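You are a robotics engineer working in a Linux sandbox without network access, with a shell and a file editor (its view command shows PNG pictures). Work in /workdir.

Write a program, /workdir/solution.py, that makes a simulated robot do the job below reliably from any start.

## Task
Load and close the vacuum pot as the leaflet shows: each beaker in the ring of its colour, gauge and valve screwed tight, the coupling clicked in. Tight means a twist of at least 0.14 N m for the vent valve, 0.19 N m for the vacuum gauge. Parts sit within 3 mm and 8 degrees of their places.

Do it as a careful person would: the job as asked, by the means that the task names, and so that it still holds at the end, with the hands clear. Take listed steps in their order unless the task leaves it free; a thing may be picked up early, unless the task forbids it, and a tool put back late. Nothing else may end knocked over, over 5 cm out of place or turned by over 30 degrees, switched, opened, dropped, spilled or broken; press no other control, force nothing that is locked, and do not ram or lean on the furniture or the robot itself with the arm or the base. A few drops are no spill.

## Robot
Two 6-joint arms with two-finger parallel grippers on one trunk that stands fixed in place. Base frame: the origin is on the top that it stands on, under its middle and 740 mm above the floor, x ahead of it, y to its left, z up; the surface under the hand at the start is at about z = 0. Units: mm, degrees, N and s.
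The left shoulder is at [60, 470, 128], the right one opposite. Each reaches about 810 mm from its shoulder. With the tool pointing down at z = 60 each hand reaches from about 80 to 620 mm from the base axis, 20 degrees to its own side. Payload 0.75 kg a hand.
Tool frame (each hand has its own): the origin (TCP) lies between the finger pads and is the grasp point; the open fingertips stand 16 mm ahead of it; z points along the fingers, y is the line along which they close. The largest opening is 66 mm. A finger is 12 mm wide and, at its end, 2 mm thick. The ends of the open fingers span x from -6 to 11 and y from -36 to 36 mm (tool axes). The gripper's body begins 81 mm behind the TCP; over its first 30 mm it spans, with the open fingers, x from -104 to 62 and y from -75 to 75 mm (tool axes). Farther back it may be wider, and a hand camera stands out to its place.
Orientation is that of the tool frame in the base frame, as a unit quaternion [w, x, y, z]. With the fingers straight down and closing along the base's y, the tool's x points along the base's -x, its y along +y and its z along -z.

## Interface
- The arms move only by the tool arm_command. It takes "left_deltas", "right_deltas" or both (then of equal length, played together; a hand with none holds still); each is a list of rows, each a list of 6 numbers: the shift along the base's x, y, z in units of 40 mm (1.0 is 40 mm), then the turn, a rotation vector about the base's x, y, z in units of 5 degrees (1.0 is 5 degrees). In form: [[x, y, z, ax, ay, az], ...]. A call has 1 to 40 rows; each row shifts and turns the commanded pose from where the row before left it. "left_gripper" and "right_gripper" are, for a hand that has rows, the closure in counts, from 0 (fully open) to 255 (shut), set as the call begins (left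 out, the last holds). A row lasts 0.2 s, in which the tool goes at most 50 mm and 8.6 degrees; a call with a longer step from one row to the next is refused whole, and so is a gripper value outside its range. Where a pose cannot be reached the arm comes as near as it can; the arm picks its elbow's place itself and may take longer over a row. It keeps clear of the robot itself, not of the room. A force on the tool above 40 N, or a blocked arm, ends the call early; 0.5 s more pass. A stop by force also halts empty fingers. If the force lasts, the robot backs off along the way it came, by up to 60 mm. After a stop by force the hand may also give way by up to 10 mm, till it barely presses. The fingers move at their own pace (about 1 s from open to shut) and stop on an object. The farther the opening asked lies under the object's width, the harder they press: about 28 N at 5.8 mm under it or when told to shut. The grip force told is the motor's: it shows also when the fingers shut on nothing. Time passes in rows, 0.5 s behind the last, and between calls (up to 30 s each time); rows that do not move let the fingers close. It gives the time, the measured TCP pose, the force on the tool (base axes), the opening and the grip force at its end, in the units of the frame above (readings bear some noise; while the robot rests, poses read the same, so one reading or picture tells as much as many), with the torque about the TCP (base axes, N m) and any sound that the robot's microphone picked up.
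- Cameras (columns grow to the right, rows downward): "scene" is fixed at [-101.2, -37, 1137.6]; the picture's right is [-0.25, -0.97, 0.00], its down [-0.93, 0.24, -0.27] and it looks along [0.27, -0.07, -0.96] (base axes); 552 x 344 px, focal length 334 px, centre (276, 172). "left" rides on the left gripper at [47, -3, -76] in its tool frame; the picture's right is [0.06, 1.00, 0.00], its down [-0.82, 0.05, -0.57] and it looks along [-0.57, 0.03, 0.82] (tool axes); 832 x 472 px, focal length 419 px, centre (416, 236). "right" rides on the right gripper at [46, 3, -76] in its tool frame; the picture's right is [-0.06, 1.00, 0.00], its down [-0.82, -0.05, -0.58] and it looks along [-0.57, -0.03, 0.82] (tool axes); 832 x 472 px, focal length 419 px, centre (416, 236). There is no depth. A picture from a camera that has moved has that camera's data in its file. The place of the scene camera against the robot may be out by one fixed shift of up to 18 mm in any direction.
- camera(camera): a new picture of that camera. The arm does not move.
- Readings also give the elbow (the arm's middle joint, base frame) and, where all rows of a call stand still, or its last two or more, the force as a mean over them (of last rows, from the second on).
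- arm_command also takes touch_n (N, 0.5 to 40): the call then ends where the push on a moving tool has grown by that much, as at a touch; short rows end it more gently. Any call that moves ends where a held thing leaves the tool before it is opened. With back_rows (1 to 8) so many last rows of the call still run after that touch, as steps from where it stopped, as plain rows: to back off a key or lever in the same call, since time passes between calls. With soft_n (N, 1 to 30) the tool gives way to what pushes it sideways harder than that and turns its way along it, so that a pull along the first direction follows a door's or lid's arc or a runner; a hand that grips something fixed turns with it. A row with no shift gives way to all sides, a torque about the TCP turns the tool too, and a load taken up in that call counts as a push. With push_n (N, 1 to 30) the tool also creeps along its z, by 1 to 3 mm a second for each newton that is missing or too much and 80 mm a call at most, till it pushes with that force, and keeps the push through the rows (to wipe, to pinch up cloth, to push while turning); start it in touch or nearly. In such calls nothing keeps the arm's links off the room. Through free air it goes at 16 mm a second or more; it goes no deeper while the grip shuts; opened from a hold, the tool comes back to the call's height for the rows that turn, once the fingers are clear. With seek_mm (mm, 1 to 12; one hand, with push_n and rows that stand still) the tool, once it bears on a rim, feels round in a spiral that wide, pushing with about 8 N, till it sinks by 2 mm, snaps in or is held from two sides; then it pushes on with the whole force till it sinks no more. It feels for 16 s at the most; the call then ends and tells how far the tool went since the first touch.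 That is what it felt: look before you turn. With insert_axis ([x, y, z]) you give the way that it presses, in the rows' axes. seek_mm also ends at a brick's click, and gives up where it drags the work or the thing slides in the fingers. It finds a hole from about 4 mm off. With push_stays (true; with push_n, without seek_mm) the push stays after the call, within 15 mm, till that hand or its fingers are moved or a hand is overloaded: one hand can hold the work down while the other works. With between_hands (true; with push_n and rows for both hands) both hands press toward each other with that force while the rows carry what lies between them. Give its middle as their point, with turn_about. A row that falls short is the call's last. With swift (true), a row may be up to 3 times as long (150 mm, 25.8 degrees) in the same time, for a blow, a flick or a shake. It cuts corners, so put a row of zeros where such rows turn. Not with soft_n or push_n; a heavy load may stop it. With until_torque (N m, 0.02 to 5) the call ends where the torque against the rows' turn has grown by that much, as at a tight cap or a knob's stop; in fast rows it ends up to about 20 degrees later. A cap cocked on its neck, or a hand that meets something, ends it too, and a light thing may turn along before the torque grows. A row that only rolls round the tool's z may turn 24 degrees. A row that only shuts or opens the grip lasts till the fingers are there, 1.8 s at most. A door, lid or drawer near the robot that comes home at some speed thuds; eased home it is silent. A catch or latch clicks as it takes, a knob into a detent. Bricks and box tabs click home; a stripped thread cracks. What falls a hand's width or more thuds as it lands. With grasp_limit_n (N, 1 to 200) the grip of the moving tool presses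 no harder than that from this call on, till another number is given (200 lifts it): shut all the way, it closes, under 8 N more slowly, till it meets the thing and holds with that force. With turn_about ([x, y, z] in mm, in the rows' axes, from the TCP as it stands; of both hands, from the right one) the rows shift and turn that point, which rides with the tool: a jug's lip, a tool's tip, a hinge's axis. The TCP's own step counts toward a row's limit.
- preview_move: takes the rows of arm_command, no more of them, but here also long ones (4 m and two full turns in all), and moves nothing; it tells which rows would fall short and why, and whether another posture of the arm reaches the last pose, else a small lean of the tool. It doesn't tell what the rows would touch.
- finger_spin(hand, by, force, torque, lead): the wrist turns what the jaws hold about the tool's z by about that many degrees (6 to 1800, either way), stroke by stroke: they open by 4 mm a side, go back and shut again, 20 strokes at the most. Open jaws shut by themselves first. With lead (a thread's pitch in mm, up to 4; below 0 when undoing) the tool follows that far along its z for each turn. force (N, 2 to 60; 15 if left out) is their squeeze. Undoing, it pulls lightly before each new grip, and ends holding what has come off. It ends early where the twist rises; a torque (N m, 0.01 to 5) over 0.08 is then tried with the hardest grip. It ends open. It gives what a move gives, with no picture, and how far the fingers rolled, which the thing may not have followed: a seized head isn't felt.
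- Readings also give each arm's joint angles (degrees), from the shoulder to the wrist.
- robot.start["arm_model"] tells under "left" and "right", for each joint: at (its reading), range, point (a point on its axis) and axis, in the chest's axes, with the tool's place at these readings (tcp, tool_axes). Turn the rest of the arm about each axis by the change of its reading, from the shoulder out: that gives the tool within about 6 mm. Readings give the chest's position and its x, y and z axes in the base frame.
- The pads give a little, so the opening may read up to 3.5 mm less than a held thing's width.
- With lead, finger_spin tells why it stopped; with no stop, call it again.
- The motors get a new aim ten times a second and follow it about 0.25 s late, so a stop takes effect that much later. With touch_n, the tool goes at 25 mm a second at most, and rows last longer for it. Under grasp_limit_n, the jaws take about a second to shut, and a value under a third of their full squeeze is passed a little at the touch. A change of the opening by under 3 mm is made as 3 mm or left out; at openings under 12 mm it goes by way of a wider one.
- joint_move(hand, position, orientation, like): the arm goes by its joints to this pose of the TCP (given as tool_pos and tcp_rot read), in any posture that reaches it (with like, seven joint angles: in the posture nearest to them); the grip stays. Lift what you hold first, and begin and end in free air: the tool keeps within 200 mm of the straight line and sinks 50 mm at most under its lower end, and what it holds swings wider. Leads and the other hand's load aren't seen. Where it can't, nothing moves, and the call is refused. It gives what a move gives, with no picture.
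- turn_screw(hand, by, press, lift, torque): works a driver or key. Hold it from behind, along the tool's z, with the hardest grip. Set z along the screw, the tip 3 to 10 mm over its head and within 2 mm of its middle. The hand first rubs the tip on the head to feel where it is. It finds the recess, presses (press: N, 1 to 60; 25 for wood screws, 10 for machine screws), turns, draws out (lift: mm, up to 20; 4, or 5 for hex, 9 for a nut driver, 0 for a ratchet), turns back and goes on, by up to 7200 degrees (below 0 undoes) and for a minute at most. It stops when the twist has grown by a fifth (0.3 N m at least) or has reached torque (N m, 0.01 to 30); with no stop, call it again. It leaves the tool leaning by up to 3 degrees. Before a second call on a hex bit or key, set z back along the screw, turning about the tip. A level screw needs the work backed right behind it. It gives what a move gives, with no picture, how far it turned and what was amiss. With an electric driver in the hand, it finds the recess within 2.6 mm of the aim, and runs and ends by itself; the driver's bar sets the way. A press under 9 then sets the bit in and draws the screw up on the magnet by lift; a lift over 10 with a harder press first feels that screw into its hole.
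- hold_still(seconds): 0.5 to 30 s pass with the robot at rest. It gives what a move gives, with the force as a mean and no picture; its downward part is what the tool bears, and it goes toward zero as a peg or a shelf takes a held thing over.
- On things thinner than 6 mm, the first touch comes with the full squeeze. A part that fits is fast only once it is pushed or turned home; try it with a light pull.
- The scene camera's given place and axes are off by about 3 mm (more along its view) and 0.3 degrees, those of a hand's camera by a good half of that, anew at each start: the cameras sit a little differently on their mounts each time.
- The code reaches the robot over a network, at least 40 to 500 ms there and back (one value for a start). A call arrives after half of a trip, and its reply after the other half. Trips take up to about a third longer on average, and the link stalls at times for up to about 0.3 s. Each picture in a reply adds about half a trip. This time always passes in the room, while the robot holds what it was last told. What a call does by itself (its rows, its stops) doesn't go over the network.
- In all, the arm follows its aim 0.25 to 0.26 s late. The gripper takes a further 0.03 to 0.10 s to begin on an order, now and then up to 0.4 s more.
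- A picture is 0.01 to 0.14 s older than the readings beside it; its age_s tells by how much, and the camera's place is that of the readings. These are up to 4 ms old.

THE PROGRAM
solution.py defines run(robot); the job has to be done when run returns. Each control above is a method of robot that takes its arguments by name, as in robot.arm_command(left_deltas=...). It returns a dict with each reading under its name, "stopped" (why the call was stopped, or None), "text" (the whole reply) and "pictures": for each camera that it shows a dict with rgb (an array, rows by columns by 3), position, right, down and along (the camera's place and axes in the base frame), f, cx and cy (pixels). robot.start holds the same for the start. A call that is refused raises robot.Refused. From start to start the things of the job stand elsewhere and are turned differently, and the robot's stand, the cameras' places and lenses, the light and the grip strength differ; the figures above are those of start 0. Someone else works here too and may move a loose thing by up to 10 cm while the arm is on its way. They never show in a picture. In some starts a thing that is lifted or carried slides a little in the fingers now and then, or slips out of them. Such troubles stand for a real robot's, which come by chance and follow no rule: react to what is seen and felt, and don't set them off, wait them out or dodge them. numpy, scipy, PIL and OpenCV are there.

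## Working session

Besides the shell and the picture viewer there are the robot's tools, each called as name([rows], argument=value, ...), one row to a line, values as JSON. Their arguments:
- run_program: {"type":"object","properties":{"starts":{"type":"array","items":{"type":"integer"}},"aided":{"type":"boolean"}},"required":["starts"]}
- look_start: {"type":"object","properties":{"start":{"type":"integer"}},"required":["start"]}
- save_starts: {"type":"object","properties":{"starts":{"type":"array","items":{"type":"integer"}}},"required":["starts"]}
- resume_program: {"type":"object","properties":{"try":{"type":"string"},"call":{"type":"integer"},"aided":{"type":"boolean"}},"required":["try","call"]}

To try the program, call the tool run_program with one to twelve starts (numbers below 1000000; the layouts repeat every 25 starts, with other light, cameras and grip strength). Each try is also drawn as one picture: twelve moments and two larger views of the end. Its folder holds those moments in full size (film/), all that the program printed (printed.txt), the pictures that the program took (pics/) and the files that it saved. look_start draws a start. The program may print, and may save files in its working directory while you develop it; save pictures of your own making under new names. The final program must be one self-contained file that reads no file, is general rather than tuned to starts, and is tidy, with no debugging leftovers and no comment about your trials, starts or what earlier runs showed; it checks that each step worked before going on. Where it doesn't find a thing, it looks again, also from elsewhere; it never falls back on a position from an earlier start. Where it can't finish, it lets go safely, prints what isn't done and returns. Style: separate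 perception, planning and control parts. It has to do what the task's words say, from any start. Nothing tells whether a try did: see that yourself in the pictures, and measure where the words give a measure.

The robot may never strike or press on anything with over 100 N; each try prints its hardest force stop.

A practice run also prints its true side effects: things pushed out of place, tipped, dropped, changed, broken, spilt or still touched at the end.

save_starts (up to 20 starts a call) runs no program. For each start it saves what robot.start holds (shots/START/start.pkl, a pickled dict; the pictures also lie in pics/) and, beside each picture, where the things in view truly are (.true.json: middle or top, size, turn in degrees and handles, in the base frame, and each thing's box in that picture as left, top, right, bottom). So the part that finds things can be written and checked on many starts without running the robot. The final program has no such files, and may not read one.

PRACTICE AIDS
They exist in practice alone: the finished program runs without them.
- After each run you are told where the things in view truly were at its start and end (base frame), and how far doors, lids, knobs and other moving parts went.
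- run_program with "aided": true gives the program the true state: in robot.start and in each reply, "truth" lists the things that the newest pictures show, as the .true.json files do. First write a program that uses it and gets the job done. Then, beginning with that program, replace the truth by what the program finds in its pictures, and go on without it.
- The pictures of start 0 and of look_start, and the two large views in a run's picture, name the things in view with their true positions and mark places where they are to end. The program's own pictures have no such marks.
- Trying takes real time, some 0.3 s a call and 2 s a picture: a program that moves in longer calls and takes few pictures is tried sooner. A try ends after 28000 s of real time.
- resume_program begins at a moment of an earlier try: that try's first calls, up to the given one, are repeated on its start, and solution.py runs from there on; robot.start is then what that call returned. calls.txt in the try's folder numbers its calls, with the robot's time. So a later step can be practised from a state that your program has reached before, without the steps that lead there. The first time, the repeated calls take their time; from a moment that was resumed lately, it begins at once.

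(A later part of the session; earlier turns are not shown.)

```bash
cd /workdir; cat src/30_control.py src/40_plan.py
```

```text
# --------------------------------------------------------------------------------------
# Control
# --------------------------------------------------------------------------------------

FULL_OPENING = 66.0
FIRM = 200.0


def read_joints(reply, side):
    """The six joint angles, refined by the more finely told TCP pose."""
    told = np.delete(np.array(reply[side + "_joint angles"], float), 2)
    w, x, y, z = reply[side + "_tcp_rot"]
    tool = pose(reply[side + "_tool_pos"], Rotation.from_quat([x, y, z, w]).as_matrix())
    nominal = forward(side, told)[0]
    weights = 1 / np.array([0.1, 0.1, 0.1, 0.06, 0.06, 0.06])
    slopes = weights[:, None] * jacobian(side, told, nominal[:3, 3])
    misfit = weights * pose_error(nominal, tool)
    return told + np.linalg.solve(slopes.T @ slopes + np.eye(6) / 0.04 ** 2, slopes.T @ misfit)


class Arm:
    """One arm, steered in true coordinates.

    Each joint sags under gravity and sticks within a dead band round its aim. The arm's
    aim is therefore set ahead of the wanted angles by the expected lag.
    """

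    JUMP = np.array([0.08, 0.15, 0.12, 0.12, 0.13, 0.12])

    def __init__(self, robot, calibration):
        self.robot = robot
        self.side = calibration.side
        self.calibration = calibration
        self.load = 0.0
        self.bias = np.zeros(6)
        self._read(robot.start)
        self._take_aim()

    @property
    def tool(self):
        return self.calibration.tool(self.joints)

    def _read(self, reply):
        self.joints = read_joints(reply, self.side)
        self.force = np.array(reply[self.side + "_ft_force"], float)
        self.twist = float(reply[self.side + "_ft_torque"][2])
        self.opening = float(reply[self.side + "_gripper_width"])
        self.squeeze = float(reply[self.side + "_finger_force"])
        self.report = reply["text"]

    def _take_aim(self):
        """Give the arm a known aim at the place where it stands."""
        self.aim, self.drive = self.joints + self._lag(self.joints)[0], np.zeros(6)
        tool = forward(self.side, self.aim)[0]
        x, y, z, w = Rotation.from_matrix(tool[:3, :3]).as_quat()
        self._read(self.robot.joint_move(hand=self.side, position=tool[:3, 3].tolist(), orientation=[w, x, y, z]))

    def _lag(self, joints):
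        """Middle and half width of each joint's dead band."""
        tool, points, axes = forward(self.side, joints)
        masses = ((1, 0.79, 0.25 * points[1] + 0.75 * points[2]), (2, 0.74, 0.37 * points[2] + 0.63 * points[3]),
                  (5, 0.8, apply(tool, [15, 0, -115])), (5, self.load, tool[:3, 3]))
        lift, elbow = (sum(np.cross(centre - points[j], [0, 0, -9.81e-3 * mass]) @ axes[j]
                           for link, mass, centre in masses if link >= j) for j in (1, 2))
        middle = np.array([0, -0.185 * lift, -0.1 * elbow, 0, 0, 0]) + self.bias
        return middle, np.array([0.16, 0.55 + 0.055 * abs(lift), 0.42, 0.18, 0.22, 0.18])

    def _play(self, aims, opening=None, row_turn=8.3, **options):
        """Play the joint aims as rows."""
        rows = []
        last = forward(self.side, self.aim)[0]
        for aim in aims:
            following = forward(self.side, aim)[0]
            step = pose_error(last, following)
            parts = int(max(np.linalg.norm(step[:3]) / 48, np.linalg.norm(step[3:]) / row_turn)) + 1
            rows += [(step / parts / [40, 40, 40, 5, 5, 5]).tolist()] * parts
            last = following
        if opening is not None:
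            options[self.side + "_gripper"] = int(round(255 * (1 - np.clip(opening / FULL_OPENING, 0, 1))))
        for first in range(0, len(rows), 40):
            reply = self.robot.arm_command(**{self.side + "_deltas": rows[first:first + 40]}, **options)
            self._read(reply)
            if reply["stopped"]:
                self.aim, self.drive = self.joints.copy(), np.zeros(6)
                raise Setback(f"the {self.side} arm was stopped: {reply['stopped']}")
            if "out of reach" in self.report:
                self._take_aim()
                raise Setback(f"the {self.side} arm fell short of its aim")
        self.aim = np.array(aims[-1])

    def _follow(self, path, free=True):
        """Lead the joints along a path, allowing for sag and dead bands."""
        start, start_lag, start_drive = self.joints, self.aim - self.joints, self.drive
        start_middle = self._lag(start)[0]
        reached, drive, travel, aims = start.copy(), start_drive.copy(), np.zeros(6), []
        for joints in path:
            moving = np.abs(joints - reached) > 0.03
            drive[moving] = np.sign(joints - reached)[moving]
            travel[moving] += np.abs(joints - reached)[moving]
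            reached[moving] = joints[moving]
            middle, half = self._lag(joints)
            near = start_lag + middle - start_middle + 0.7 * half * (drive - start_drive)
            share = 1 - np.exp(-(travel / 0.6) ** 2)
            aims.append(reached + share * (middle + drive * half) + (1 - share) * near)
        self._play(aims)
        stuck = (np.abs(self.joints - start) < 0.04) & (travel > 0.04)
        self.drive = drive * np.where(stuck, 0.7, 1.0)
        if free:
            self.bias[1:3] += (0.15 * share * np.clip(reached - self.joints, -0.6, 0.6))[1:3]
        if np.abs(self.joints - reached).max() > 6:
            raise Setback(f"the {self.side} arm did not get where it was sent")

    def reaches(self, goal):
        return within_range(self.calibration.joints(goal))

    def is_free(self, goal):
        """Whether the arm can get to a pose without meeting the robot itself."""
        if not self.reaches(goal):
            return False
        joints = self.calibration.joints(goal)
        middle, half = self._lag(joints)
        step = pose_error(forward(self.side, self.aim)[0], forward(self.side, joints + middle + half * np.sign(joints - self.joints))[0])
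        reply = self.robot.preview_move(**{self.side + "_deltas": [(step / [40, 40, 40, 5, 5, 5]).tolist()]})
        return "fall short" not in reply["text"]

    def move(self, goal, speed=35.0, free=True):
        """Go to a pose in a straight line, easing in and out; `speed` is in mm a row."""
        if not self.reaches(goal):
            raise Setback(f"the {self.side} arm cannot reach {np.round(goal[:3, 3])}")
        start, swing = self.tool[:3, 3], self.calibration.joints(goal) - self.joints
        rows = int(1.5 * max(np.linalg.norm(goal[:3, 3] - start), np.abs(swing).max() * 4.5) / speed) + 1
        phase = np.arange(1, rows + 1) / rows
        path = [self.calibration.joints(pose(start + (goal[:3, 3] - start) * part,
                                             self.calibration.tool(self.joints + swing * part)[:3, :3]))
                for part in phase ** 2 * (3 - 2 * phase)]
        self._follow(path, free)

    def nudge(self, goal, slack, point=(0, 0, 0), free=True):
        """A small move made with as few joints as will do, since each joint that moves adds its own jump.

        `slack` is what may be off: sideways and in height (mm), in tilt and in heading (degrees).
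        """
        weights = 1 / np.array(slack, float)[[0, 0, 1, 2, 2, 3]]
        error = weights * pose_error(self.tool, goal, point)
        place = apply(forward(self.side, self.joints)[0], point)
        slopes = weights[:, None] * jacobian(self.side, self.joints, place)
        scatter = (self.JUMP * np.linalg.norm(slopes, axis=0)) ** 2
        options = []
        for used in itertools.product((0.0, 1.0), repeat=6):
            step = np.linalg.lstsq(slopes * used, error, rcond=None)[0]
            if np.abs(step).max() > 0.03:
                options.append((np.sum((error - slopes @ step) ** 2) + scatter @ used, step))
        if options:
            self._follow([self.joints + min(options, key=lambda option: option[0])[1]], free)

    def travel(self, goal, height, speed=35.0):
        """Rise to `height`, or as near to it as the arm reaches, cross over and come down to a pose."""
        if np.linalg.norm((goal - self.tool)[:2, 3]) > 15 or abs(wrap(heading_of(goal) - heading_of(self.tool))) > 20:
            for end in (self.tool, goal):
                if end[2, 3] < height - 5:
                    via = at_height(end, height)
                    inward = -2 * direction(azimuth(self.side, via[:3, 3]))
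                    self.move(next(filter(self.reaches, (shifted(via, inward * n) for n in range(25))), via), speed)
        self.move(goal, speed)

    def is_at(self, goal, slack, point=(0, 0, 0)):
        error = pose_error(self.tool, goal, point)
        sizes = np.hypot(*error[:2]), abs(error[2]), np.hypot(*error[3:5]), abs(error[5])
        return bool(np.all(np.less(sizes, slack)))

    def settle(self, goal, slack, point=(0, 0, 0), tries=10):
        for _ in range(tries):
            if self.is_at(goal, slack, point):
                return
            self.nudge(goal, slack, point)

    def relax(self, rows=1, **options):
        """Put the aim in the middle of the dead bands, where the arm neither pushes nor creeps."""
        self._play([self.joints + self._lag(self.joints)[0]] * rows, **options)
        self.drive = np.zeros(6)

    def grip(self, opening, limit=FIRM):
        self.relax(1 if opening else 3, opening=opening, grasp_limit_n=limit)

    def above(self, goal, height):
        """The pose from which sinking by `height` leads to the goal."""
        joints = self.calibration.joints(goal)
        return self.calibration.tool(joints + np.eye(6)[1] * height / jacobian(self.side, joints, goal[:3, 3])[2, 1])

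    def sink(self, depth, lead):
        """Feel downwards by the shoulder alone, until the tool is `depth` lower or trails its aim by `lead`."""
        middle, half = self._lag(self.joints)
        aim, top = self.joints + middle + np.eye(6)[1] * 0.6 * half, self.tool[2, 3]
        mm_per_degree = -jacobian(self.side, self.joints, self.tool[:3, 3])[2, 1]
        trailing = -0.7 * half[1] * mm_per_degree
        while top - self.tool[2, 3] < depth and trailing < lead:
            before = self.tool[2, 3]
            aim = aim + np.eye(6)[1] * 1.3 / mm_per_degree
            self._play([aim])
            sunk = before - self.tool[2, 3]
            trailing = max(trailing + 1.3 - sunk, 0 if sunk > 0.6 else -np.inf)
        self.drive = np.eye(6)[1]

    def push_down(self, step):
        self._play([solve_joints(self.side, shifted(forward(self.side, self.aim)[0], [0, 0, -step]))])

    def roll(self, angle, sink=0.0):
        """Roll the wrist clockwise, as seen from above, while the aim sinks by `sink`."""
        rows = int(abs(angle) / 22) + 1
        lowered = solve_joints(self.side, shifted(forward(self.side, self.aim)[0], [0, 0, -sink]))
        change = np.r_[(lowered - self.aim)[:5], angle * MIRROR[self.side]]
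        self.drive[5] = np.sign(change[5])
        self._play([self.aim + change * (row + 1) / rows for row in range(rows)], row_turn=23.5)


# --------------------------------------------------------------------------------------
# Planning: views, grasps and seats
# --------------------------------------------------------------------------------------

TRAVEL_HEIGHT = 195.0

# Views that cover the right arm's half of the table: target, heading, pitch, distance. The left arm's are mirrored.
SURVEY = [((150, -280, 10), -90, 0, 300), ((170, -280, 10), -40, 15, 280), ((150, -260, 10), 0, -10, 330),
          ((150, -240, 10), 60, -20, 330), ((190, -20, 40), 70, -10, 290), ((190, -20, 40), 120, -5, 260),
          ((120, -240, 10), 135, 0, 300), ((120, -260, 10), 190, -10, 320)]


def view_pose(arm, target, heading, pitch, distance):
    """The tool pose at which the camera looks at a target from a distance."""
    tool = tool_pose([0, 0, 0], heading, pitch)
    camera = tool @ arm.calibration.camera_in_tool()
    return shifted(tool, target - apply(camera, [0, 0, distance]))


def survey_poses(arm, turned=0.0):
    sign = MIRROR[arm.side]
    views = (view_pose(arm, np.multiply(target, [1, sign, 1]), sign * (heading + turned), pitch, distance)
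             for target, heading, pitch, distance in SURVEY)
    return list(filter(arm.reaches, views))


def poses_showing(arm, position, count):
    """Those survey poses, in their order, that have a position nearest to the middle of the picture."""
    def off_centre(tool):
        seen = apply(inverse(tool @ arm.calibration.camera_in_tool()), position)
        return np.arctan2(np.hypot(seen[0] / 1.5, seen[1]), seen[2])

    poses = survey_poses(arm)
    return [poses[index] for index in sorted(np.argsort([off_centre(tool) for tool in poses])[:count])]


def rest_pose(side):
    return tool_pose([230, -330 * MIRROR[side], 250], 30 * MIRROR[side])


def watch_pose(side, pot):
    """From where a free hand looks on, clear of the other hand at work over the pot."""
    return tool_pose(pot.position + [-15, -220 * MIRROR[side], 145], 86 * MIRROR[side], 30)


def finger_room(tool, opening, neighbours):
    """How near the open fingers come to other things."""
    fingers = apply(tool, [[0, sign * (opening / 2 + 6), 0] for sign in (1, -1)])[:, :2]
    return min((np.linalg.norm(fingers - other.position[:2], axis=1).min() - other.shape.radius
                for other in neighbours), default=np.inf)


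class Part:
    """A thing, how it is gripped and where the leaflet wants it: at `seat` in the frame of the thing `base`.

    The TCP grips `grip_height` over the part's foot, where the part is `width` wide. On its way down to
    the seat the part is lined up at each of the `stages`, which are heights over the seat.
    """

    grip_height = width = opening = 0.0
    release_opening = None
    grip_force = FIRM
    weight = 0.0
    stages = ()
    watched = False
    slack = (0.8, 2.0, 1.0, 8.0)
    tolerance = 2.8
    unsteady = variances(0.8, 0.5, 1.2, 2.0)

    def __init__(self, thing, base, seat):
        self.thing, self.base, self.seat = thing, base, pose(seat)
        self.placed = self.fastened = False
        self.turned = 0.0

    @property
    def started(self):
        """Whether it is too far in to be taken out again."""
        return self.fastened or self.turned > 0

    def target(self, lift=0.0):
        return shifted(self.base.pose @ self.seat, [0, 0, lift])

    def misplacement(self):
        """How far the part is from its seat, in mm, and in degrees of tilt or, if that matters, of turn."""
        offset = offset_between(self.target(), self.thing.pose)
        return np.linalg.norm(offset[:3]), np.linalg.norm(offset[3:] * [1, 1, self.thing.shape.keyed])

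    def grip_point(self):
        return apply(self.thing.pose, [0, 0, self.grip_height])

    def grasps(self, side, neighbours):
        """Tool poses for gripping the part, the best first."""
        middle = azimuth(side, self.thing.position)
        tools = [tool_pose(self.grip_point(), middle + turned * MIRROR[side]) for turned in (0, -20, 20, -40, 40, -60, 60, -80, 80)]
        return sorted(tools, key=lambda tool: -min(finger_room(tool, self.opening, neighbours), 15))

    def headings(self, side):
        """Headings for the hand that puts a round part down, the best first."""
        return [azimuth(side, self.target()[:3, 3])]

    def holding_pose(self, arm, place, heading):
        """The tool pose that has the held part at `place`; a round part is turned to give the tool a heading."""
        tool = place @ inverse(self.thing.place)
        if self.thing.shape.keyed:
            return tool
        return place @ pose([0, 0, 0], about_z(heading - heading_of(tool))) @ inverse(self.thing.place)


class Carrier(Part):
    grip_height, width, opening, weight = 46.0, 15.0, 40.0, 0.1
    stages = (80.0, 44.0)
    watched = True
    slack = (0.6, 2.0, 0.8, 0.5)

    def grasps(self, side, neighbours):
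        """The post is gripped so that the hand looks away from its shoulder once the notch is at the rib."""
        heading = azimuth(side, self.base.position) + yaw_of(self.thing.pose) - yaw_of(self.target())
        return [tool_pose(self.grip_point(), heading + turned * MIRROR[side]) for turned in (20, 0, 45, -45, 90, -90)]


class Beaker(Part):
    grip_height, width, opening, release_opening, grip_force, weight = 48.0, 36.5, 54.0, 48.0, 15.0, 0.05
    stages = (72.0, 19.0)

    def headings(self, side):
        """The fingers close across the line to the carrier's post, where they have most room."""
        outward = bearing(self.target()[:3, 3] - self.base.position)
        return sorted((outward, outward + 180), key=lambda heading: abs(wrap(heading - super(Beaker, self).headings(side)[0])))


class Ring(Part):
    grip_height, width, opening, release_opening, weight = 21.0, 8.8, 30.0, 20.0, 0.06
    stages = (30.0, 11.0)
    watched = True
    slack = (0.7, 2.0, 0.7, 8.0)
    unsteady = variances(4.0, 1.0, 1.5, 0.1)

    def grasps(self, side, neighbours):
        """By its wall, on the side away from the robot."""
        return [tool_pose(self.grip_point() + 87 * direction((heading - 90) * MIRROR[side]), heading * MIRROR[side])
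                for heading in (90, 60, 30, 0)]

    def headings(self, side):
        return [heading * MIRROR[side] for heading in (90, 60, 30, 0)]


class Lid(Part):
    grip_height, width, opening, weight = 44.0, 21.9, 44.0, 0.4
    stages = (30.0, 17.0)
    watched = True
    slack = (0.7, 2.0, 0.7, 1.0)

    def grasps(self, side, neighbours):
        return [tool_pose(self.grip_point(), yaw_of(self.thing.pose) + 90 * MIRROR[side])]


class Fitting(Part):
    """It goes into a port of the lid, `depth` deep when home."""

    depth = 0.0
    slack = (0.35, 1.2, 0.8, 8.0)
    unsteady = variances(0.6, 0.3, 0.8, 0.1)

    def __init__(self, thing, lid, port):
        super().__init__(thing, lid, [0, port, LID.height - self.depth])
        self.stages = (self.depth + 5.0,)

    def insertion(self):
        """How deep its foot is in the port."""
        return self.target(self.depth)[2, 3] - self.thing.position[2]


class Threaded(Fitting):
    """It is screwed in by TURN degrees, in strokes that make use of the wrist's range."""

    PITCH, TURN, STROKE = 1.5, 1440.0, 300.0
    depth = 10.0
    running_force = tight = 0.0

    def headings(self, side):
        return [super().headings(side)[0] + self.STROKE / 2]


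class Gauge(Threaded):
    grip_height, width, opening, release_opening, weight = 37.0, 44.7, 66.0, 57.0, 0.08
    running_force, tight = 6.0, 0.19


class Valve(Threaded):
    grip_height, width, opening, release_opening, weight = 38.0, 24.5, 44.0, 36.0, 0.04
    running_force, tight = 11.0, 0.14


class Coupling(Fitting):
    grip_height, width, opening, weight = 32.5, 16.5, 32.0, 0.03
    depth = 14.0

    def grasps(self, side, neighbours):
        """Close to the shoulder the hand has to lean outwards and grip with the near edge of its pads."""
        outward = azimuth(side, self.thing.position)
        return [tool_pose(self.grip_point() + offset * direction(outward), outward - 10 * MIRROR[side], -15)
                for offset in (4, 5.5, 7, 8.5)]

    def headings(self, side):
        return [super().headings(side)[0] + turned * MIRROR[side] for turned in (10, -10)]
```

```bash
cd /workdir; cat src/50_job.py; cat dev/wrap.py dev/build.py dev/tr.sh
```

```text
# --------------------------------------------------------------------------------------
# The job
# --------------------------------------------------------------------------------------

class Job:
    """The leaflet's steps, each one checked by eye and done again if need be."""

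    ATTEMPTS = 8
    STANDING_DRIFTS = (variances(0.3, 0.05, 0.02, 0.2), variances(3, 0.3, 0.1, 3))
    HELD_DRIFTS = (variances(0.2, 0.2, 0.2, 0.3), variances(3, 3, 4, 4))

    def __init__(self, robot):
        self.robot = robot
        self.arms = {}
        for side in SIDES:
            tool = forward(side, read_joints(robot.start, side))[0]
            self.arms[side] = Arm(robot, Calibration(side, inverse(tool) @ camera_pose(robot.start["pictures"][side])))
        self.pot = Thing("pot", POT, 0.0)
        self.carrier = Thing("carrier", CARRIER, BOARD_TOP)
        self.lid = Thing("lid", LID, BOARD_TOP)
        self.ring = Thing("sealing ring", RING, BOARD_TOP)
        self.beakers = [Thing(f"{colour} beaker", RED_BEAKER if colour == "red" else PLAIN_BEAKER, BOARD_TOP)
                        for colour, _ in SEATS]
        self.parts = [Carrier(self.carrier, self.pot, [0, 0, 8.3]),
                      *(Beaker(beaker, self.carrier, [*seat, 4.0]) for beaker, (_, seat) in zip(self.beakers, SEATS)),
                      Ring(self.ring, self.pot, [0, 0, 69.0]),
                      Lid(self.lid, self.pot, [0, 0, 68.0]),
                      Gauge(Thing("vacuum gauge", GAUGE, BOARD_TOP + 7), self.lid, 0.0),
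                      Valve(Thing("vent valve", VALVE, BOARD_TOP + 7), self.lid, PORT_SPACING),
                      Coupling(Thing("hose coupling", COUPLING, BOARD_TOP + 3), self.lid, -PORT_SPACING)]
        self.scene = Scene([arm.calibration for arm in self.arms.values()],
                           [self.pot] + [part.thing for part in self.parts])
        self.homes = {}

    # Looking

    def snap(self, arm):
        return Picture(self.robot.camera(camera=arm.side)["pictures"][arm.side], arm.calibration, arm.opening)

    def tour(self, arm, poses):
        """Pictures from each of the poses."""
        pictures = []
        for tool in poses:
            arm.travel(tool, TRAVEL_HEIGHT - 40, 45)
            arm.relax()
            pictures.append(self.snap(arm))
        return pictures

    def rest(self, arm):
        if not arm.is_at(rest_pose(arm.side), (20, 20, 10, 10)):
            arm.travel(rest_pose(arm.side), TRAVEL_HEIGHT, 45)

    def other(self, arm):
        return self.arms["left" if arm.side == "right" else "right"]

    def survey(self):
        """Calibrate each arm on a large thing and find all things; looks round again while something is missing."""
        pictures = {side: [] for side in SIDES}
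        anchors = {"left": self.carrier, "right": self.ring}
        calibrated = set()
        for turned in (0, 15, -15):
            for side, arm in self.arms.items():
                pictures[side] = self.tour(arm, survey_poses(arm, turned))
                self.rest(arm)
                if side not in calibrated:
                    anchors[side].place = pose([150, -250 * MIRROR[side], BOARD_TOP])
                    if self.scene.calibrate(anchors[side], pictures[side]):
                        calibrated.add(side)
                        self.scene.put(anchors[side], anchors[side].place, STANDING)
                        self.scene.discover(anchors[side], pictures[side][-4:], 5)
            if len(calibrated) == len(SIDES):
                self.discover_all(pictures)
                for roughness in (3, 1):
                    self.scene.reconcile(pictures["left"] + pictures["right"], roughness)
                if all(thing.known for thing in self.scene.things) and self.tell_white_from_grey(pictures["right"] + pictures["left"]):
                    return
        raise Setback("not found: " + ", ".join(thing.name for thing in self.scene.things if not thing.known))

    def discover_all(self, pictures):
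        """Search each half of the table, first for the things with most to show."""
        for thing in sorted(self.scene.things, key=lambda thing: thing.shape is PLAIN_BEAKER):
            for side in SIDES if thing is self.lid else SIDES[::-1]:
                if not thing.known:
                    middle = [150, 0 if thing is self.pot else -250 * MIRROR[side], thing.foot_z]
                    self.scene.put(thing, pose(middle), STANDING)
                    thing.known = self.scene.discover(thing, pictures[side], SEARCH_REACH)

    def tell_white_from_grey(self, pictures):
        white, grey = (beaker for beaker in self.beakers if beaker.shape is PLAIN_BEAKER)
        gaps = np.array([self.scene.resin_brightness(white, picture) - self.scene.resin_brightness(grey, picture)
                         for picture in pictures])
        gaps = gaps[np.isfinite(gaps)]
        if len(gaps) and np.median(gaps) < 0:
            places = white.place, grey.place
            self.scene.put(white, places[1], STANDING)
            self.scene.put(grey, places[0], STANDING)
        return len(gaps) > 0

    def find_again(self, thing):
        """Look from several sides for a thing that is no longer where it was. The closed pot is known by its lid."""
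        landmark = self.lid if thing is self.pot and self.lid.base else thing
        before = upright(thing.pose, thing.position[2])
        arm = self.arms["left" if thing.position[1] > 0 else "right"]
        if any(other.holder is arm for other in self.scene.things):
            arm = self.other(arm)
        self.rest(self.other(arm))
        arm.grip(FULL_OPENING)
        for count, reach in ((3, 115), (len(SURVEY), SEARCH_REACH)):
            pictures = self.tour(arm, poses_showing(arm, before[:3, 3], count))
            for height in dict.fromkeys([before[2, 3], thing.foot_z]):
                self.scene.put(thing, at_height(before, height), variances(2, 4, 0.05, 2))
                thing.known = (self.scene.discover(landmark, pictures, reach)
                               and self.scene.track([landmark], pictures, self.STANDING_DRIFTS))
                if thing.known:
                    return
        raise Setback(f"the {thing.name} is nowhere to be seen")

    def look(self, arms, *things):
        """Bring the places of the things up to date; it is a setback if one of them does not show."""
        for arm in arms:
            if arm.drive.any():
                arm.relax()
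        pictures = [self.snap(arm) for arm in arms]
        for thing in things:
            members = thing.stack if thing in self.seated else [thing]
            if not self.scene.track(members, pictures, self.HELD_DRIFTS if thing.holder else self.STANDING_DRIFTS):
                members[-1].known = thing.holder is not None
                raise Setback(f"the {thing.name} is not where it was")

    @property
    def seated(self):
        return [self.pot] + [part.thing for part in self.parts if part.placed]

    # Handling

    def arm_for(self, part):
        return part.thing.holder or self.arms["left" if self.homes[part][1, 3] > 0 else "right"]

    def grasp_for(self, part, arm):
        """The best grasp that the arm can take, as a pose against the part's position."""
        neighbours = [thing for thing in self.scene.things
                      if thing.known and thing is not part.thing and thing.shape.radius < 30]
        for tool in part.grasps(arm.side, neighbours):
            if arm.is_free(tool):
                return shifted(tool, -part.thing.position)
        raise Setback(f"the {part.thing.name} is out of reach")

    def pick(self, part, arm):
        """Come down on a part, looking all the way, grip it and lift it."""
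        thing = part.thing
        arm.grip(FULL_OPENING)
        above = part.grasps(arm.side, [])[0]
        arm.travel(shifted(above, [0, 0, 100]), TRAVEL_HEIGHT)
        self.look([arm], thing)
        grasp = self.grasp_for(part, arm)
        arm.move(shifted(grasp, thing.position + [0, 0, 45]))
        self.look([arm], thing)
        arm.grip(part.opening)
        arm.settle(shifted(grasp, thing.position + [0, 0, 45]), (1.5, 4, 1, 2))
        arm.move(shifted(grasp, thing.position), 15)
        self.look([arm], thing)
        arm.settle(shifted(grasp, thing.position), (0.7, 1.0, 0.8, 2), tries=6)
        self.take(part, arm, part.grip_force)
        arm.load = part.weight
        self.look([arm], thing)
        arm.move(shifted(arm.tool, [0, 0, 30]), 8)
        self.scene.loosen(thing, variances(0.3, 1.2, 0.5, 0.5))

    def take(self, part, arm, force):
        arm.grip(0, force)
        if abs(arm.opening - part.width) > 3.5:
            opening = arm.opening
            arm.grip(part.opening)
            raise Setback(f"the fingers stopped at {opening} mm, which is not the {part.thing.name}")
        self.scene.put(part.thing, inverse(arm.tool) @ part.thing.pose, part.unsteady, arm)

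    def let_go(self, part, arm, spread):
        arm.load = 0.0
        self.scene.put(part.thing, inverse(part.base.pose) @ part.thing.pose, spread, base=part.base)
        arm.grip(part.release_opening or part.opening)

    def line_up(self, part, arms, lift, heading, drop=0.0, offset=(0, 0, 0)):
        """Hold the part, as the cameras see it, so that sinking by `drop` brings it to `lift` over its seat."""
        arm, thing = arms[0], part.thing

        def goal():
            return arm.above(part.holding_pose(arm, shifted(part.target(lift), offset), heading), drop)

        arm.travel(goal(), self.carrying_height(part, arm), 25 if lift > 10 else 8)
        for _ in range(6):
            self.look(arms, thing, part.base)
            if arm.is_at(goal(), np.multiply(part.slack, 1.4), thing.place[:3, 3]):
                return
            arm.settle(goal(), part.slack, thing.place[:3, 3])

    def carrying_height(self, part, arm):
        """The TCP's height at which the held part clears what stands in and on the pot."""
        top = max(thing.position[2] + thing.shape.height for thing in self.seated)
        return top + 22 + (arm.tool[2, 3] - part.thing.position[2])

    def heading_for(self, part, arm):
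        for heading in part.headings(arm.side):
            if arm.reaches(part.holding_pose(arm, part.target(part.stages[0]), heading)):
                return heading
        raise Setback(f"the place for the {part.thing.name} is out of reach")

    def set_down(self, part, arms):
        """Lower a part onto its seat and let it go there."""
        arm, thing = arms[0], part.thing
        heading = self.heading_for(part, arm)
        for lift in part.stages:
            self.line_up(part, arms, lift, heading)
        goal = arm.above(part.holding_pose(arm, part.target(), heading), 4)
        arm.move(goal, 6, free=False)
        self.look(arms, thing)
        if part.misplacement()[0] < 9 and part.misplacement()[1] < 4:
            arm.settle(arm.above(part.holding_pose(arm, part.target(), heading), 4), part.slack, thing.place[:3, 3], 4)
            arm.sink(thing.position[2] - part.target()[2, 3] + 0.5, 2.5)
        distance, angle = part.misplacement()
        if distance > part.tolerance + 0.7 or angle > 4:
            raise Setback(f"the {thing.name} is caught {distance:.1f} mm and {angle:.1f} degrees from its seat")
        self.let_go(part, arm, variances(1.0, 1.5, 0.8, 1.0))

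    def insert(self, part, arm):
        """Bring a fitting's foot into its port, feeling round the place that the camera shows."""
        heading = self.heading_for(part, arm)
        offsets = [np.zeros(3)] * 2 + [radius * direction(angle) for radius in (0.9, 1.7) for angle in (0, 180, 60, 240, 120, 300)]
        for offset in offsets:
            self.line_up(part, [arm], part.depth, heading, 4.5, offset)
            arm.sink(4.5 - part.insertion(), 3.0)
            if part.insertion() > 2.0:
                self.look([arm], part.thing)
                if part.insertion() > 2.0:
                    return
        raise Setback(f"the {part.thing.name} does not enter its port")

    def screw_in(self, part, arm):
        """Run a fitting in with a light grip, which spares the lid, and tighten it with a firm one."""
        thing = part.thing
        for stroke in range(12):
            last = part.turned + part.STROKE > part.TURN - 60
            if thing.holder is None:
                self.regrip(part, arm)
            self.take(part, arm, FIRM if last else part.running_force)
            arm.move(shifted(arm.tool, [0, 0, -3]), free=False)
            if last:
                part.fastened = self.tighten(part, arm)
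            else:
                arm.roll(part.STROKE, part.PITCH * part.STROKE / 360)
                part.turned += part.STROKE
            self.let_go(part, arm, variances(0.7, 1.0, 0.5, 0.1))
            if part.fastened:
                return
            arm.roll(-(arm.joints[5] * MIRROR[arm.side] + part.STROKE / 2))
        raise Setback(f"the {thing.name} does not come tight")

    def regrip(self, part, arm):
        """Bring the open fingers round a fitting that stands in its port."""
        self.look([arm], part.thing)
        point = part.target(part.grip_height + part.PITCH * max(part.TURN - part.turned, 0) / 360)[:3, 3]
        point[:2] = part.grip_point()[:2]
        goal = tool_pose(point, part.headings(arm.side)[0])
        arm.travel(goal, TRAVEL_HEIGHT)
        arm.settle(goal, (0.6, 1.5, 0.8, 8))

    def tighten(self, part, arm):
        """Turn on in small steps until the twist has grown well over what counts as tight."""
        free = max(part.TURN - part.turned - 60, 0)
        if free:
            arm.roll(free, part.PITCH * free / 360)
        part.turned += free
        twists = []
        while arm.joints[5] * MIRROR[arm.side] < part.STROKE / 2 + 10:
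            grown = np.mean(twists[-2:]) - min(np.mean(twists[:3]), 0.1) if len(twists) > 3 else 0.0
            if grown > 1.55 * part.tight:
                return True
            step = 2.0 if grown > 0.4 * part.tight else 4.0
            arm.roll(step, part.PITCH * step / 360)
            part.turned += step
            twists.append(arm.twist)
        return False

    def click_in(self, part, arm):
        for _ in range(18):
            arm.push_down(2.0)
            if "snap" in arm.report:
                part.fastened = True
                self.let_go(part, arm, variances(0.7, 1.0, 0.5, 0.1))
                return
            if arm.force[2] > 36:
                break
        raise Setback(f"the {part.thing.name} does not click in")

    def inspect(self, part, arms):
        """Draw back and see whether the part sits where it should."""
        arm, thing = arms[0], part.thing
        arm.move(shifted(arm.tool, [0, 0, 35]), 12)
        arm.grip(FULL_OPENING)
        self.look(arms, thing, part.base)
        distance, angle = part.misplacement()
        if distance > part.tolerance or angle > 5:
            raise Setback(f"the {thing.name} is {distance:.1f} mm and {angle:.1f} degrees from its seat")
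        self.scene.put(thing, upright(thing.place, part.seat[2, 3]), variances(0.5, 0.4, 0.15, 0.4), base=part.base)
        part.placed = True

    # The steps

    def attempt(self, part):
        for thing in (self.pot, part.thing):
            if not thing.known:
                self.find_again(thing)
        self.homes.setdefault(part, part.thing.pose)
        arm = self.arm_for(part)
        arms = [arm, self.other(arm)] if part.watched else [arm]
        if part.watched:
            arms[1].grip(FULL_OPENING)
            arms[1].travel(watch_pose(arms[1].side, self.pot), TRAVEL_HEIGHT)
        else:
            self.rest(self.other(arm))
        if not part.started:
            if part.thing.holder is None:
                self.pick(part, arm)
            if isinstance(part, Fitting):
                self.insert(part, arm)
            else:
                self.set_down(part, arms)
        if isinstance(part, Threaded) and not part.fastened:
            self.screw_in(part, arm)
        if isinstance(part, Coupling) and not part.fastened:
            self.click_in(part, arm)
        self.inspect(part, arms)

    def recover(self, part):
        """After a setback: notice what has left the fingers and get the hand clear."""
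        arm = self.arm_for(part)
        if part.thing.holder and arm.opening < part.width - 3.5:
            self.let_go(part, arm, STANDING)
            part.thing.known = False
        arm.move(shifted(arm.tool, [0, 0, 15]), 8)

    def fit(self, part):
        for _ in range(self.ATTEMPTS):
            try:
                return self.attempt(part)
            except Setback as setback:
                print(f"Setback: {setback}.")
                self.recover(part)
        raise Setback(f"the {part.thing.name} could not be fitted")

    def run(self):
        self.survey()
        for part in self.parts:
            self.fit(part)
        for arm in self.arms.values():
            self.rest(arm)


# ---- development wrapper ----
import pickle,time,base64,traceback,zlib
np.set_printoptions(suppress=True,linewidth=220,precision=1)
TN={'pot':'vacuum pot','carrier':'beaker carrier','lid':'acrylic lid','sealing ring':'sealing ring','red beaker':'red resin beaker','white beaker':'white resin beaker','grey beaker':'grey resin beaker','vacuum gauge':'vacuum gauge','vent valve':'vent valve','hose coupling':'hose coupling'}
class Rec:
    def __init__(s,robot):
        s.r=robot; s.start=robot.start; s.Refused=robot.Refused; s.clock=0; s.n=0; s.truth=[]; s.f=open('trace.txt','w'); s.g=open('log.pk','wb'); s.t0=time.time()
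    def say(s,*a): print('%d %.0f'%(s.n,s.clock),*a,file=s.f,flush=True)
    def __getattr__(s,n):
        def f(**k):
            rep=getattr(s.r,n)(**k); s.n+=1; s.clock=rep.get('clock',s.clock)
            if n=='camera': s.truth=rep.get('truth') or []; s.shot=rep['pictures'][k['camera']]
            x=[l for l in rep.get('text','').split('\n') if not l.startswith(('left','right','chest','clock')) and l]
            if n!='camera' and n!='preview_move' and (x or rep.get('stopped')): s.say('   reply',n,x,rep.get('stopped'))
            return rep
        return f
def state_of(job):
    return dict(cal={s:(a.calibration.mount,a.calibration.errors.copy(),a.bias.copy(),a.load,a.joints.copy(),a.opening,a.aim.copy()) for s,a in job.arms.items()},cov=job.scene.covariance.astype(np.float32),
      things=[(t.place,t.holder.side if t.holder else job.scene.things.index(t.base) if t.base else None,t.known) for t in job.scene.things],parts=[(p.placed,p.fastened,p.turned,job.homes.get(p)) for p in job.parts])
def restore(job,st):
    for s,a in job.arms.items(): a.calibration.mount,a.calibration.errors,a.bias,a.load=st['cal'][s][:4]
    job.scene.covariance=st['cov'].astype(float)
    for t,(p,h,k) in zip(job.scene.things,st['things']): t.place,t.holder,t.base,t.known=p,job.arms.get(h),job.scene.things[h] if isinstance(h,int) else None,k
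    for p,(a,b,c,h) in zip(job.parts,st['parts']):
        p.placed,p.fastened,p.turned=a,b,c
        if h is not None: job.homes[p]=h
def instrument(R):
    def true(t):
        c=[x for x in R.truth if x['name']==TN[t.name]]
        if not c: return ''
        c=min(c,key=lambda x:np.hypot(*(np.array(x['centre'][:2])-t.position[:2])))
        m=apply(t.pose,[0,0,(c['foot_top_z'][1]-c['foot_top_z'][0])/2])
        return 'TRUE-est %s y%.0f t%d z%d'%(np.array(c['centre'])-m,wrap(c['yaw']+90-yaw_of(t.pose)) if t.shape.keyed else 0,c['tilt'],c['foot_top_z'][0])
    def hook(cls,name,after=None,before=None):
        old=getattr(cls,name)
        def new(self,*a,**k):
            if before: before(self,*a,**k)
            r=old(self,*a,**k)
            if after: after(self,r,*a,**k)
            return r
        setattr(cls,name,new)
    def observe(S,t,p):
        si=S.sight(t,p); su=S.fuse(t,si) if si else -1
        R.say('  obs',t.name,'H' if t.holder else '',p.calibration.side[0],'#%d'%p.n,'sup %.2f n%d s%.0f'%(si.support,si.count,su) if si else 'NONE',t.position,'tilt %.1f'%tilt_of(t.pose),true(t))
        return si is not None and su<S.GATE
    Scene.observe=observe
    def snapped(job,p,arm):
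        p.n=R.n; sh=dict(R.shot); sh['rgb']=cv2.imencode('.png',np.asarray(sh['rgb'],np.uint8),[cv2.IMWRITE_PNG_COMPRESSION,1])[1]
        pickle.dump((R.n,arm.side,sh,R.truth,state_of(job)),R.g); R.g.flush()
    hook(Job,'snap',snapped)
    def st(A): return '%s %s h%.0f f%s tw%.2f w%.1f'%(A.side[0],A.tool[:3,3],heading_of(A.tool),A.force.round(),A.twist,A.opening)
    hook(Arm,'move',lambda A,r,g,*a,**k:R.say(' move',st(A),'e',-pose_error(A.tool,g)[:3]))
    hook(Arm,'settle',lambda A,r,g,s,point=(0,0,0),*a,**k:R.say(' settle',st(A),'e',-pose_error(A.tool,g,point)))
    for n in ('sink','roll','push_down','grip'): hook(Arm,n,lambda A,r,*a,n=n,**k:R.say(' '+n,np.round(a,1),st(A)))
    for n in ('pick','set_down','insert','screw_in','click_in','inspect','recover','line_up'):
        hook(Job,n,before=lambda J,p,*a,n=n,**k:R.say(n.upper(),p.thing.name,'real %.0f'%(time.time()-R.t0),a[1:] if n=='line_up' else ''))
    hook(Job,'find_again',before=lambda J,t:R.say('FIND',t.name),after=lambda J,r,t:R.say('FOUND',t.name,t.position,true(t)))
    def save(J,p,tag='fit'): pickle.dump(state_of(J),open('state_%d.pkl'%R.n,'wb')); R.say('CHECKPOINT',R.n,tag,p.thing.name)
    hook(Job,'fit',before=save)
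    for n in ('insert','set_down'): hook(Job,n,before=lambda J,p,*a,n=n:save(J,p,n))
    hook(Job,'inspect',lambda J,r,p,a:R.say('PLACED',p.thing.name,'%.1f %.1f'%p.misplacement()))
    hook(Job,'survey',lambda J,r:[R.say('  found',t.name,t.position,'%.1f'%yaw_of(t.pose)) for t in J.scene.things])
    old=Setback.__init__
    def init(e,m): old(e,m); R.say('SETBACK',m)
    Setback.__init__=init
def run(robot):
    R=Rec(robot); instrument(R)
    try:
        if RESUME:
            st=pickle.loads(zlib.decompress(base64.b64decode(RESUME))); R.n=st['n']
            robot.start['pictures']={s:dict(position=[0,0,0],right=[1,0,0],down=[0,1,0],along=[0,0,1]) for s in SIDES}
            job=Job(R); restore(job,st); job.survey=lambda:None
            fit=job.fit; job.fit=lambda p:None if p.placed or (STOP and job.parts.index(p)>=STOP) else fit(p)
        else: job=Job(R)
        job.run()
    except Exception:
        R.say(traceback.format_exc()); print(traceback.format_exc()[-300:])
    R.say('END real %.0f cpu %.0f'%(time.time()-R.t0,time.process_time()))
import sys,glob,pickle,zlib,base64
src=''.join(open(f).read() for f in sorted(glob.glob('/workdir/src/*.py')))
if sys.argv[1]=='dev':
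    res=None; stop=0
    if len(sys.argv)>2:
        st=pickle.load(open(glob.glob('/workdir/runs/%s*/state_%s.pkl'%(sys.argv[2],sys.argv[3]))[0],'rb')); st['n']=int(sys.argv[3]); res=base64.b64encode(zlib.compress(pickle.dumps(st))).decode()
        stop=int(sys.argv[4]) if len(sys.argv)>4 else 0
    src+=open('/workdir/dev/wrap.py').read()+'RESUME=%r\nSTOP=%d\n'%(res,stop)
compile(src,'s','exec'); open('/workdir/solution.py','w').write(src)
#!/bin/bash
# tr.sh RUNGLOB : compact trace
cat /workdir/runs/$1*/trace.txt | sed 's/  */ /g; s/\[ /[/g; s/ \]/]/g; s/\. / /g; s/\.\]/]/g; s/-0\.\([0-9]\)/-.\1/g; s/ 0\.\([0-9]\)/ .\1/g; s/TRUE-est/T/; s/ beaker//'
```

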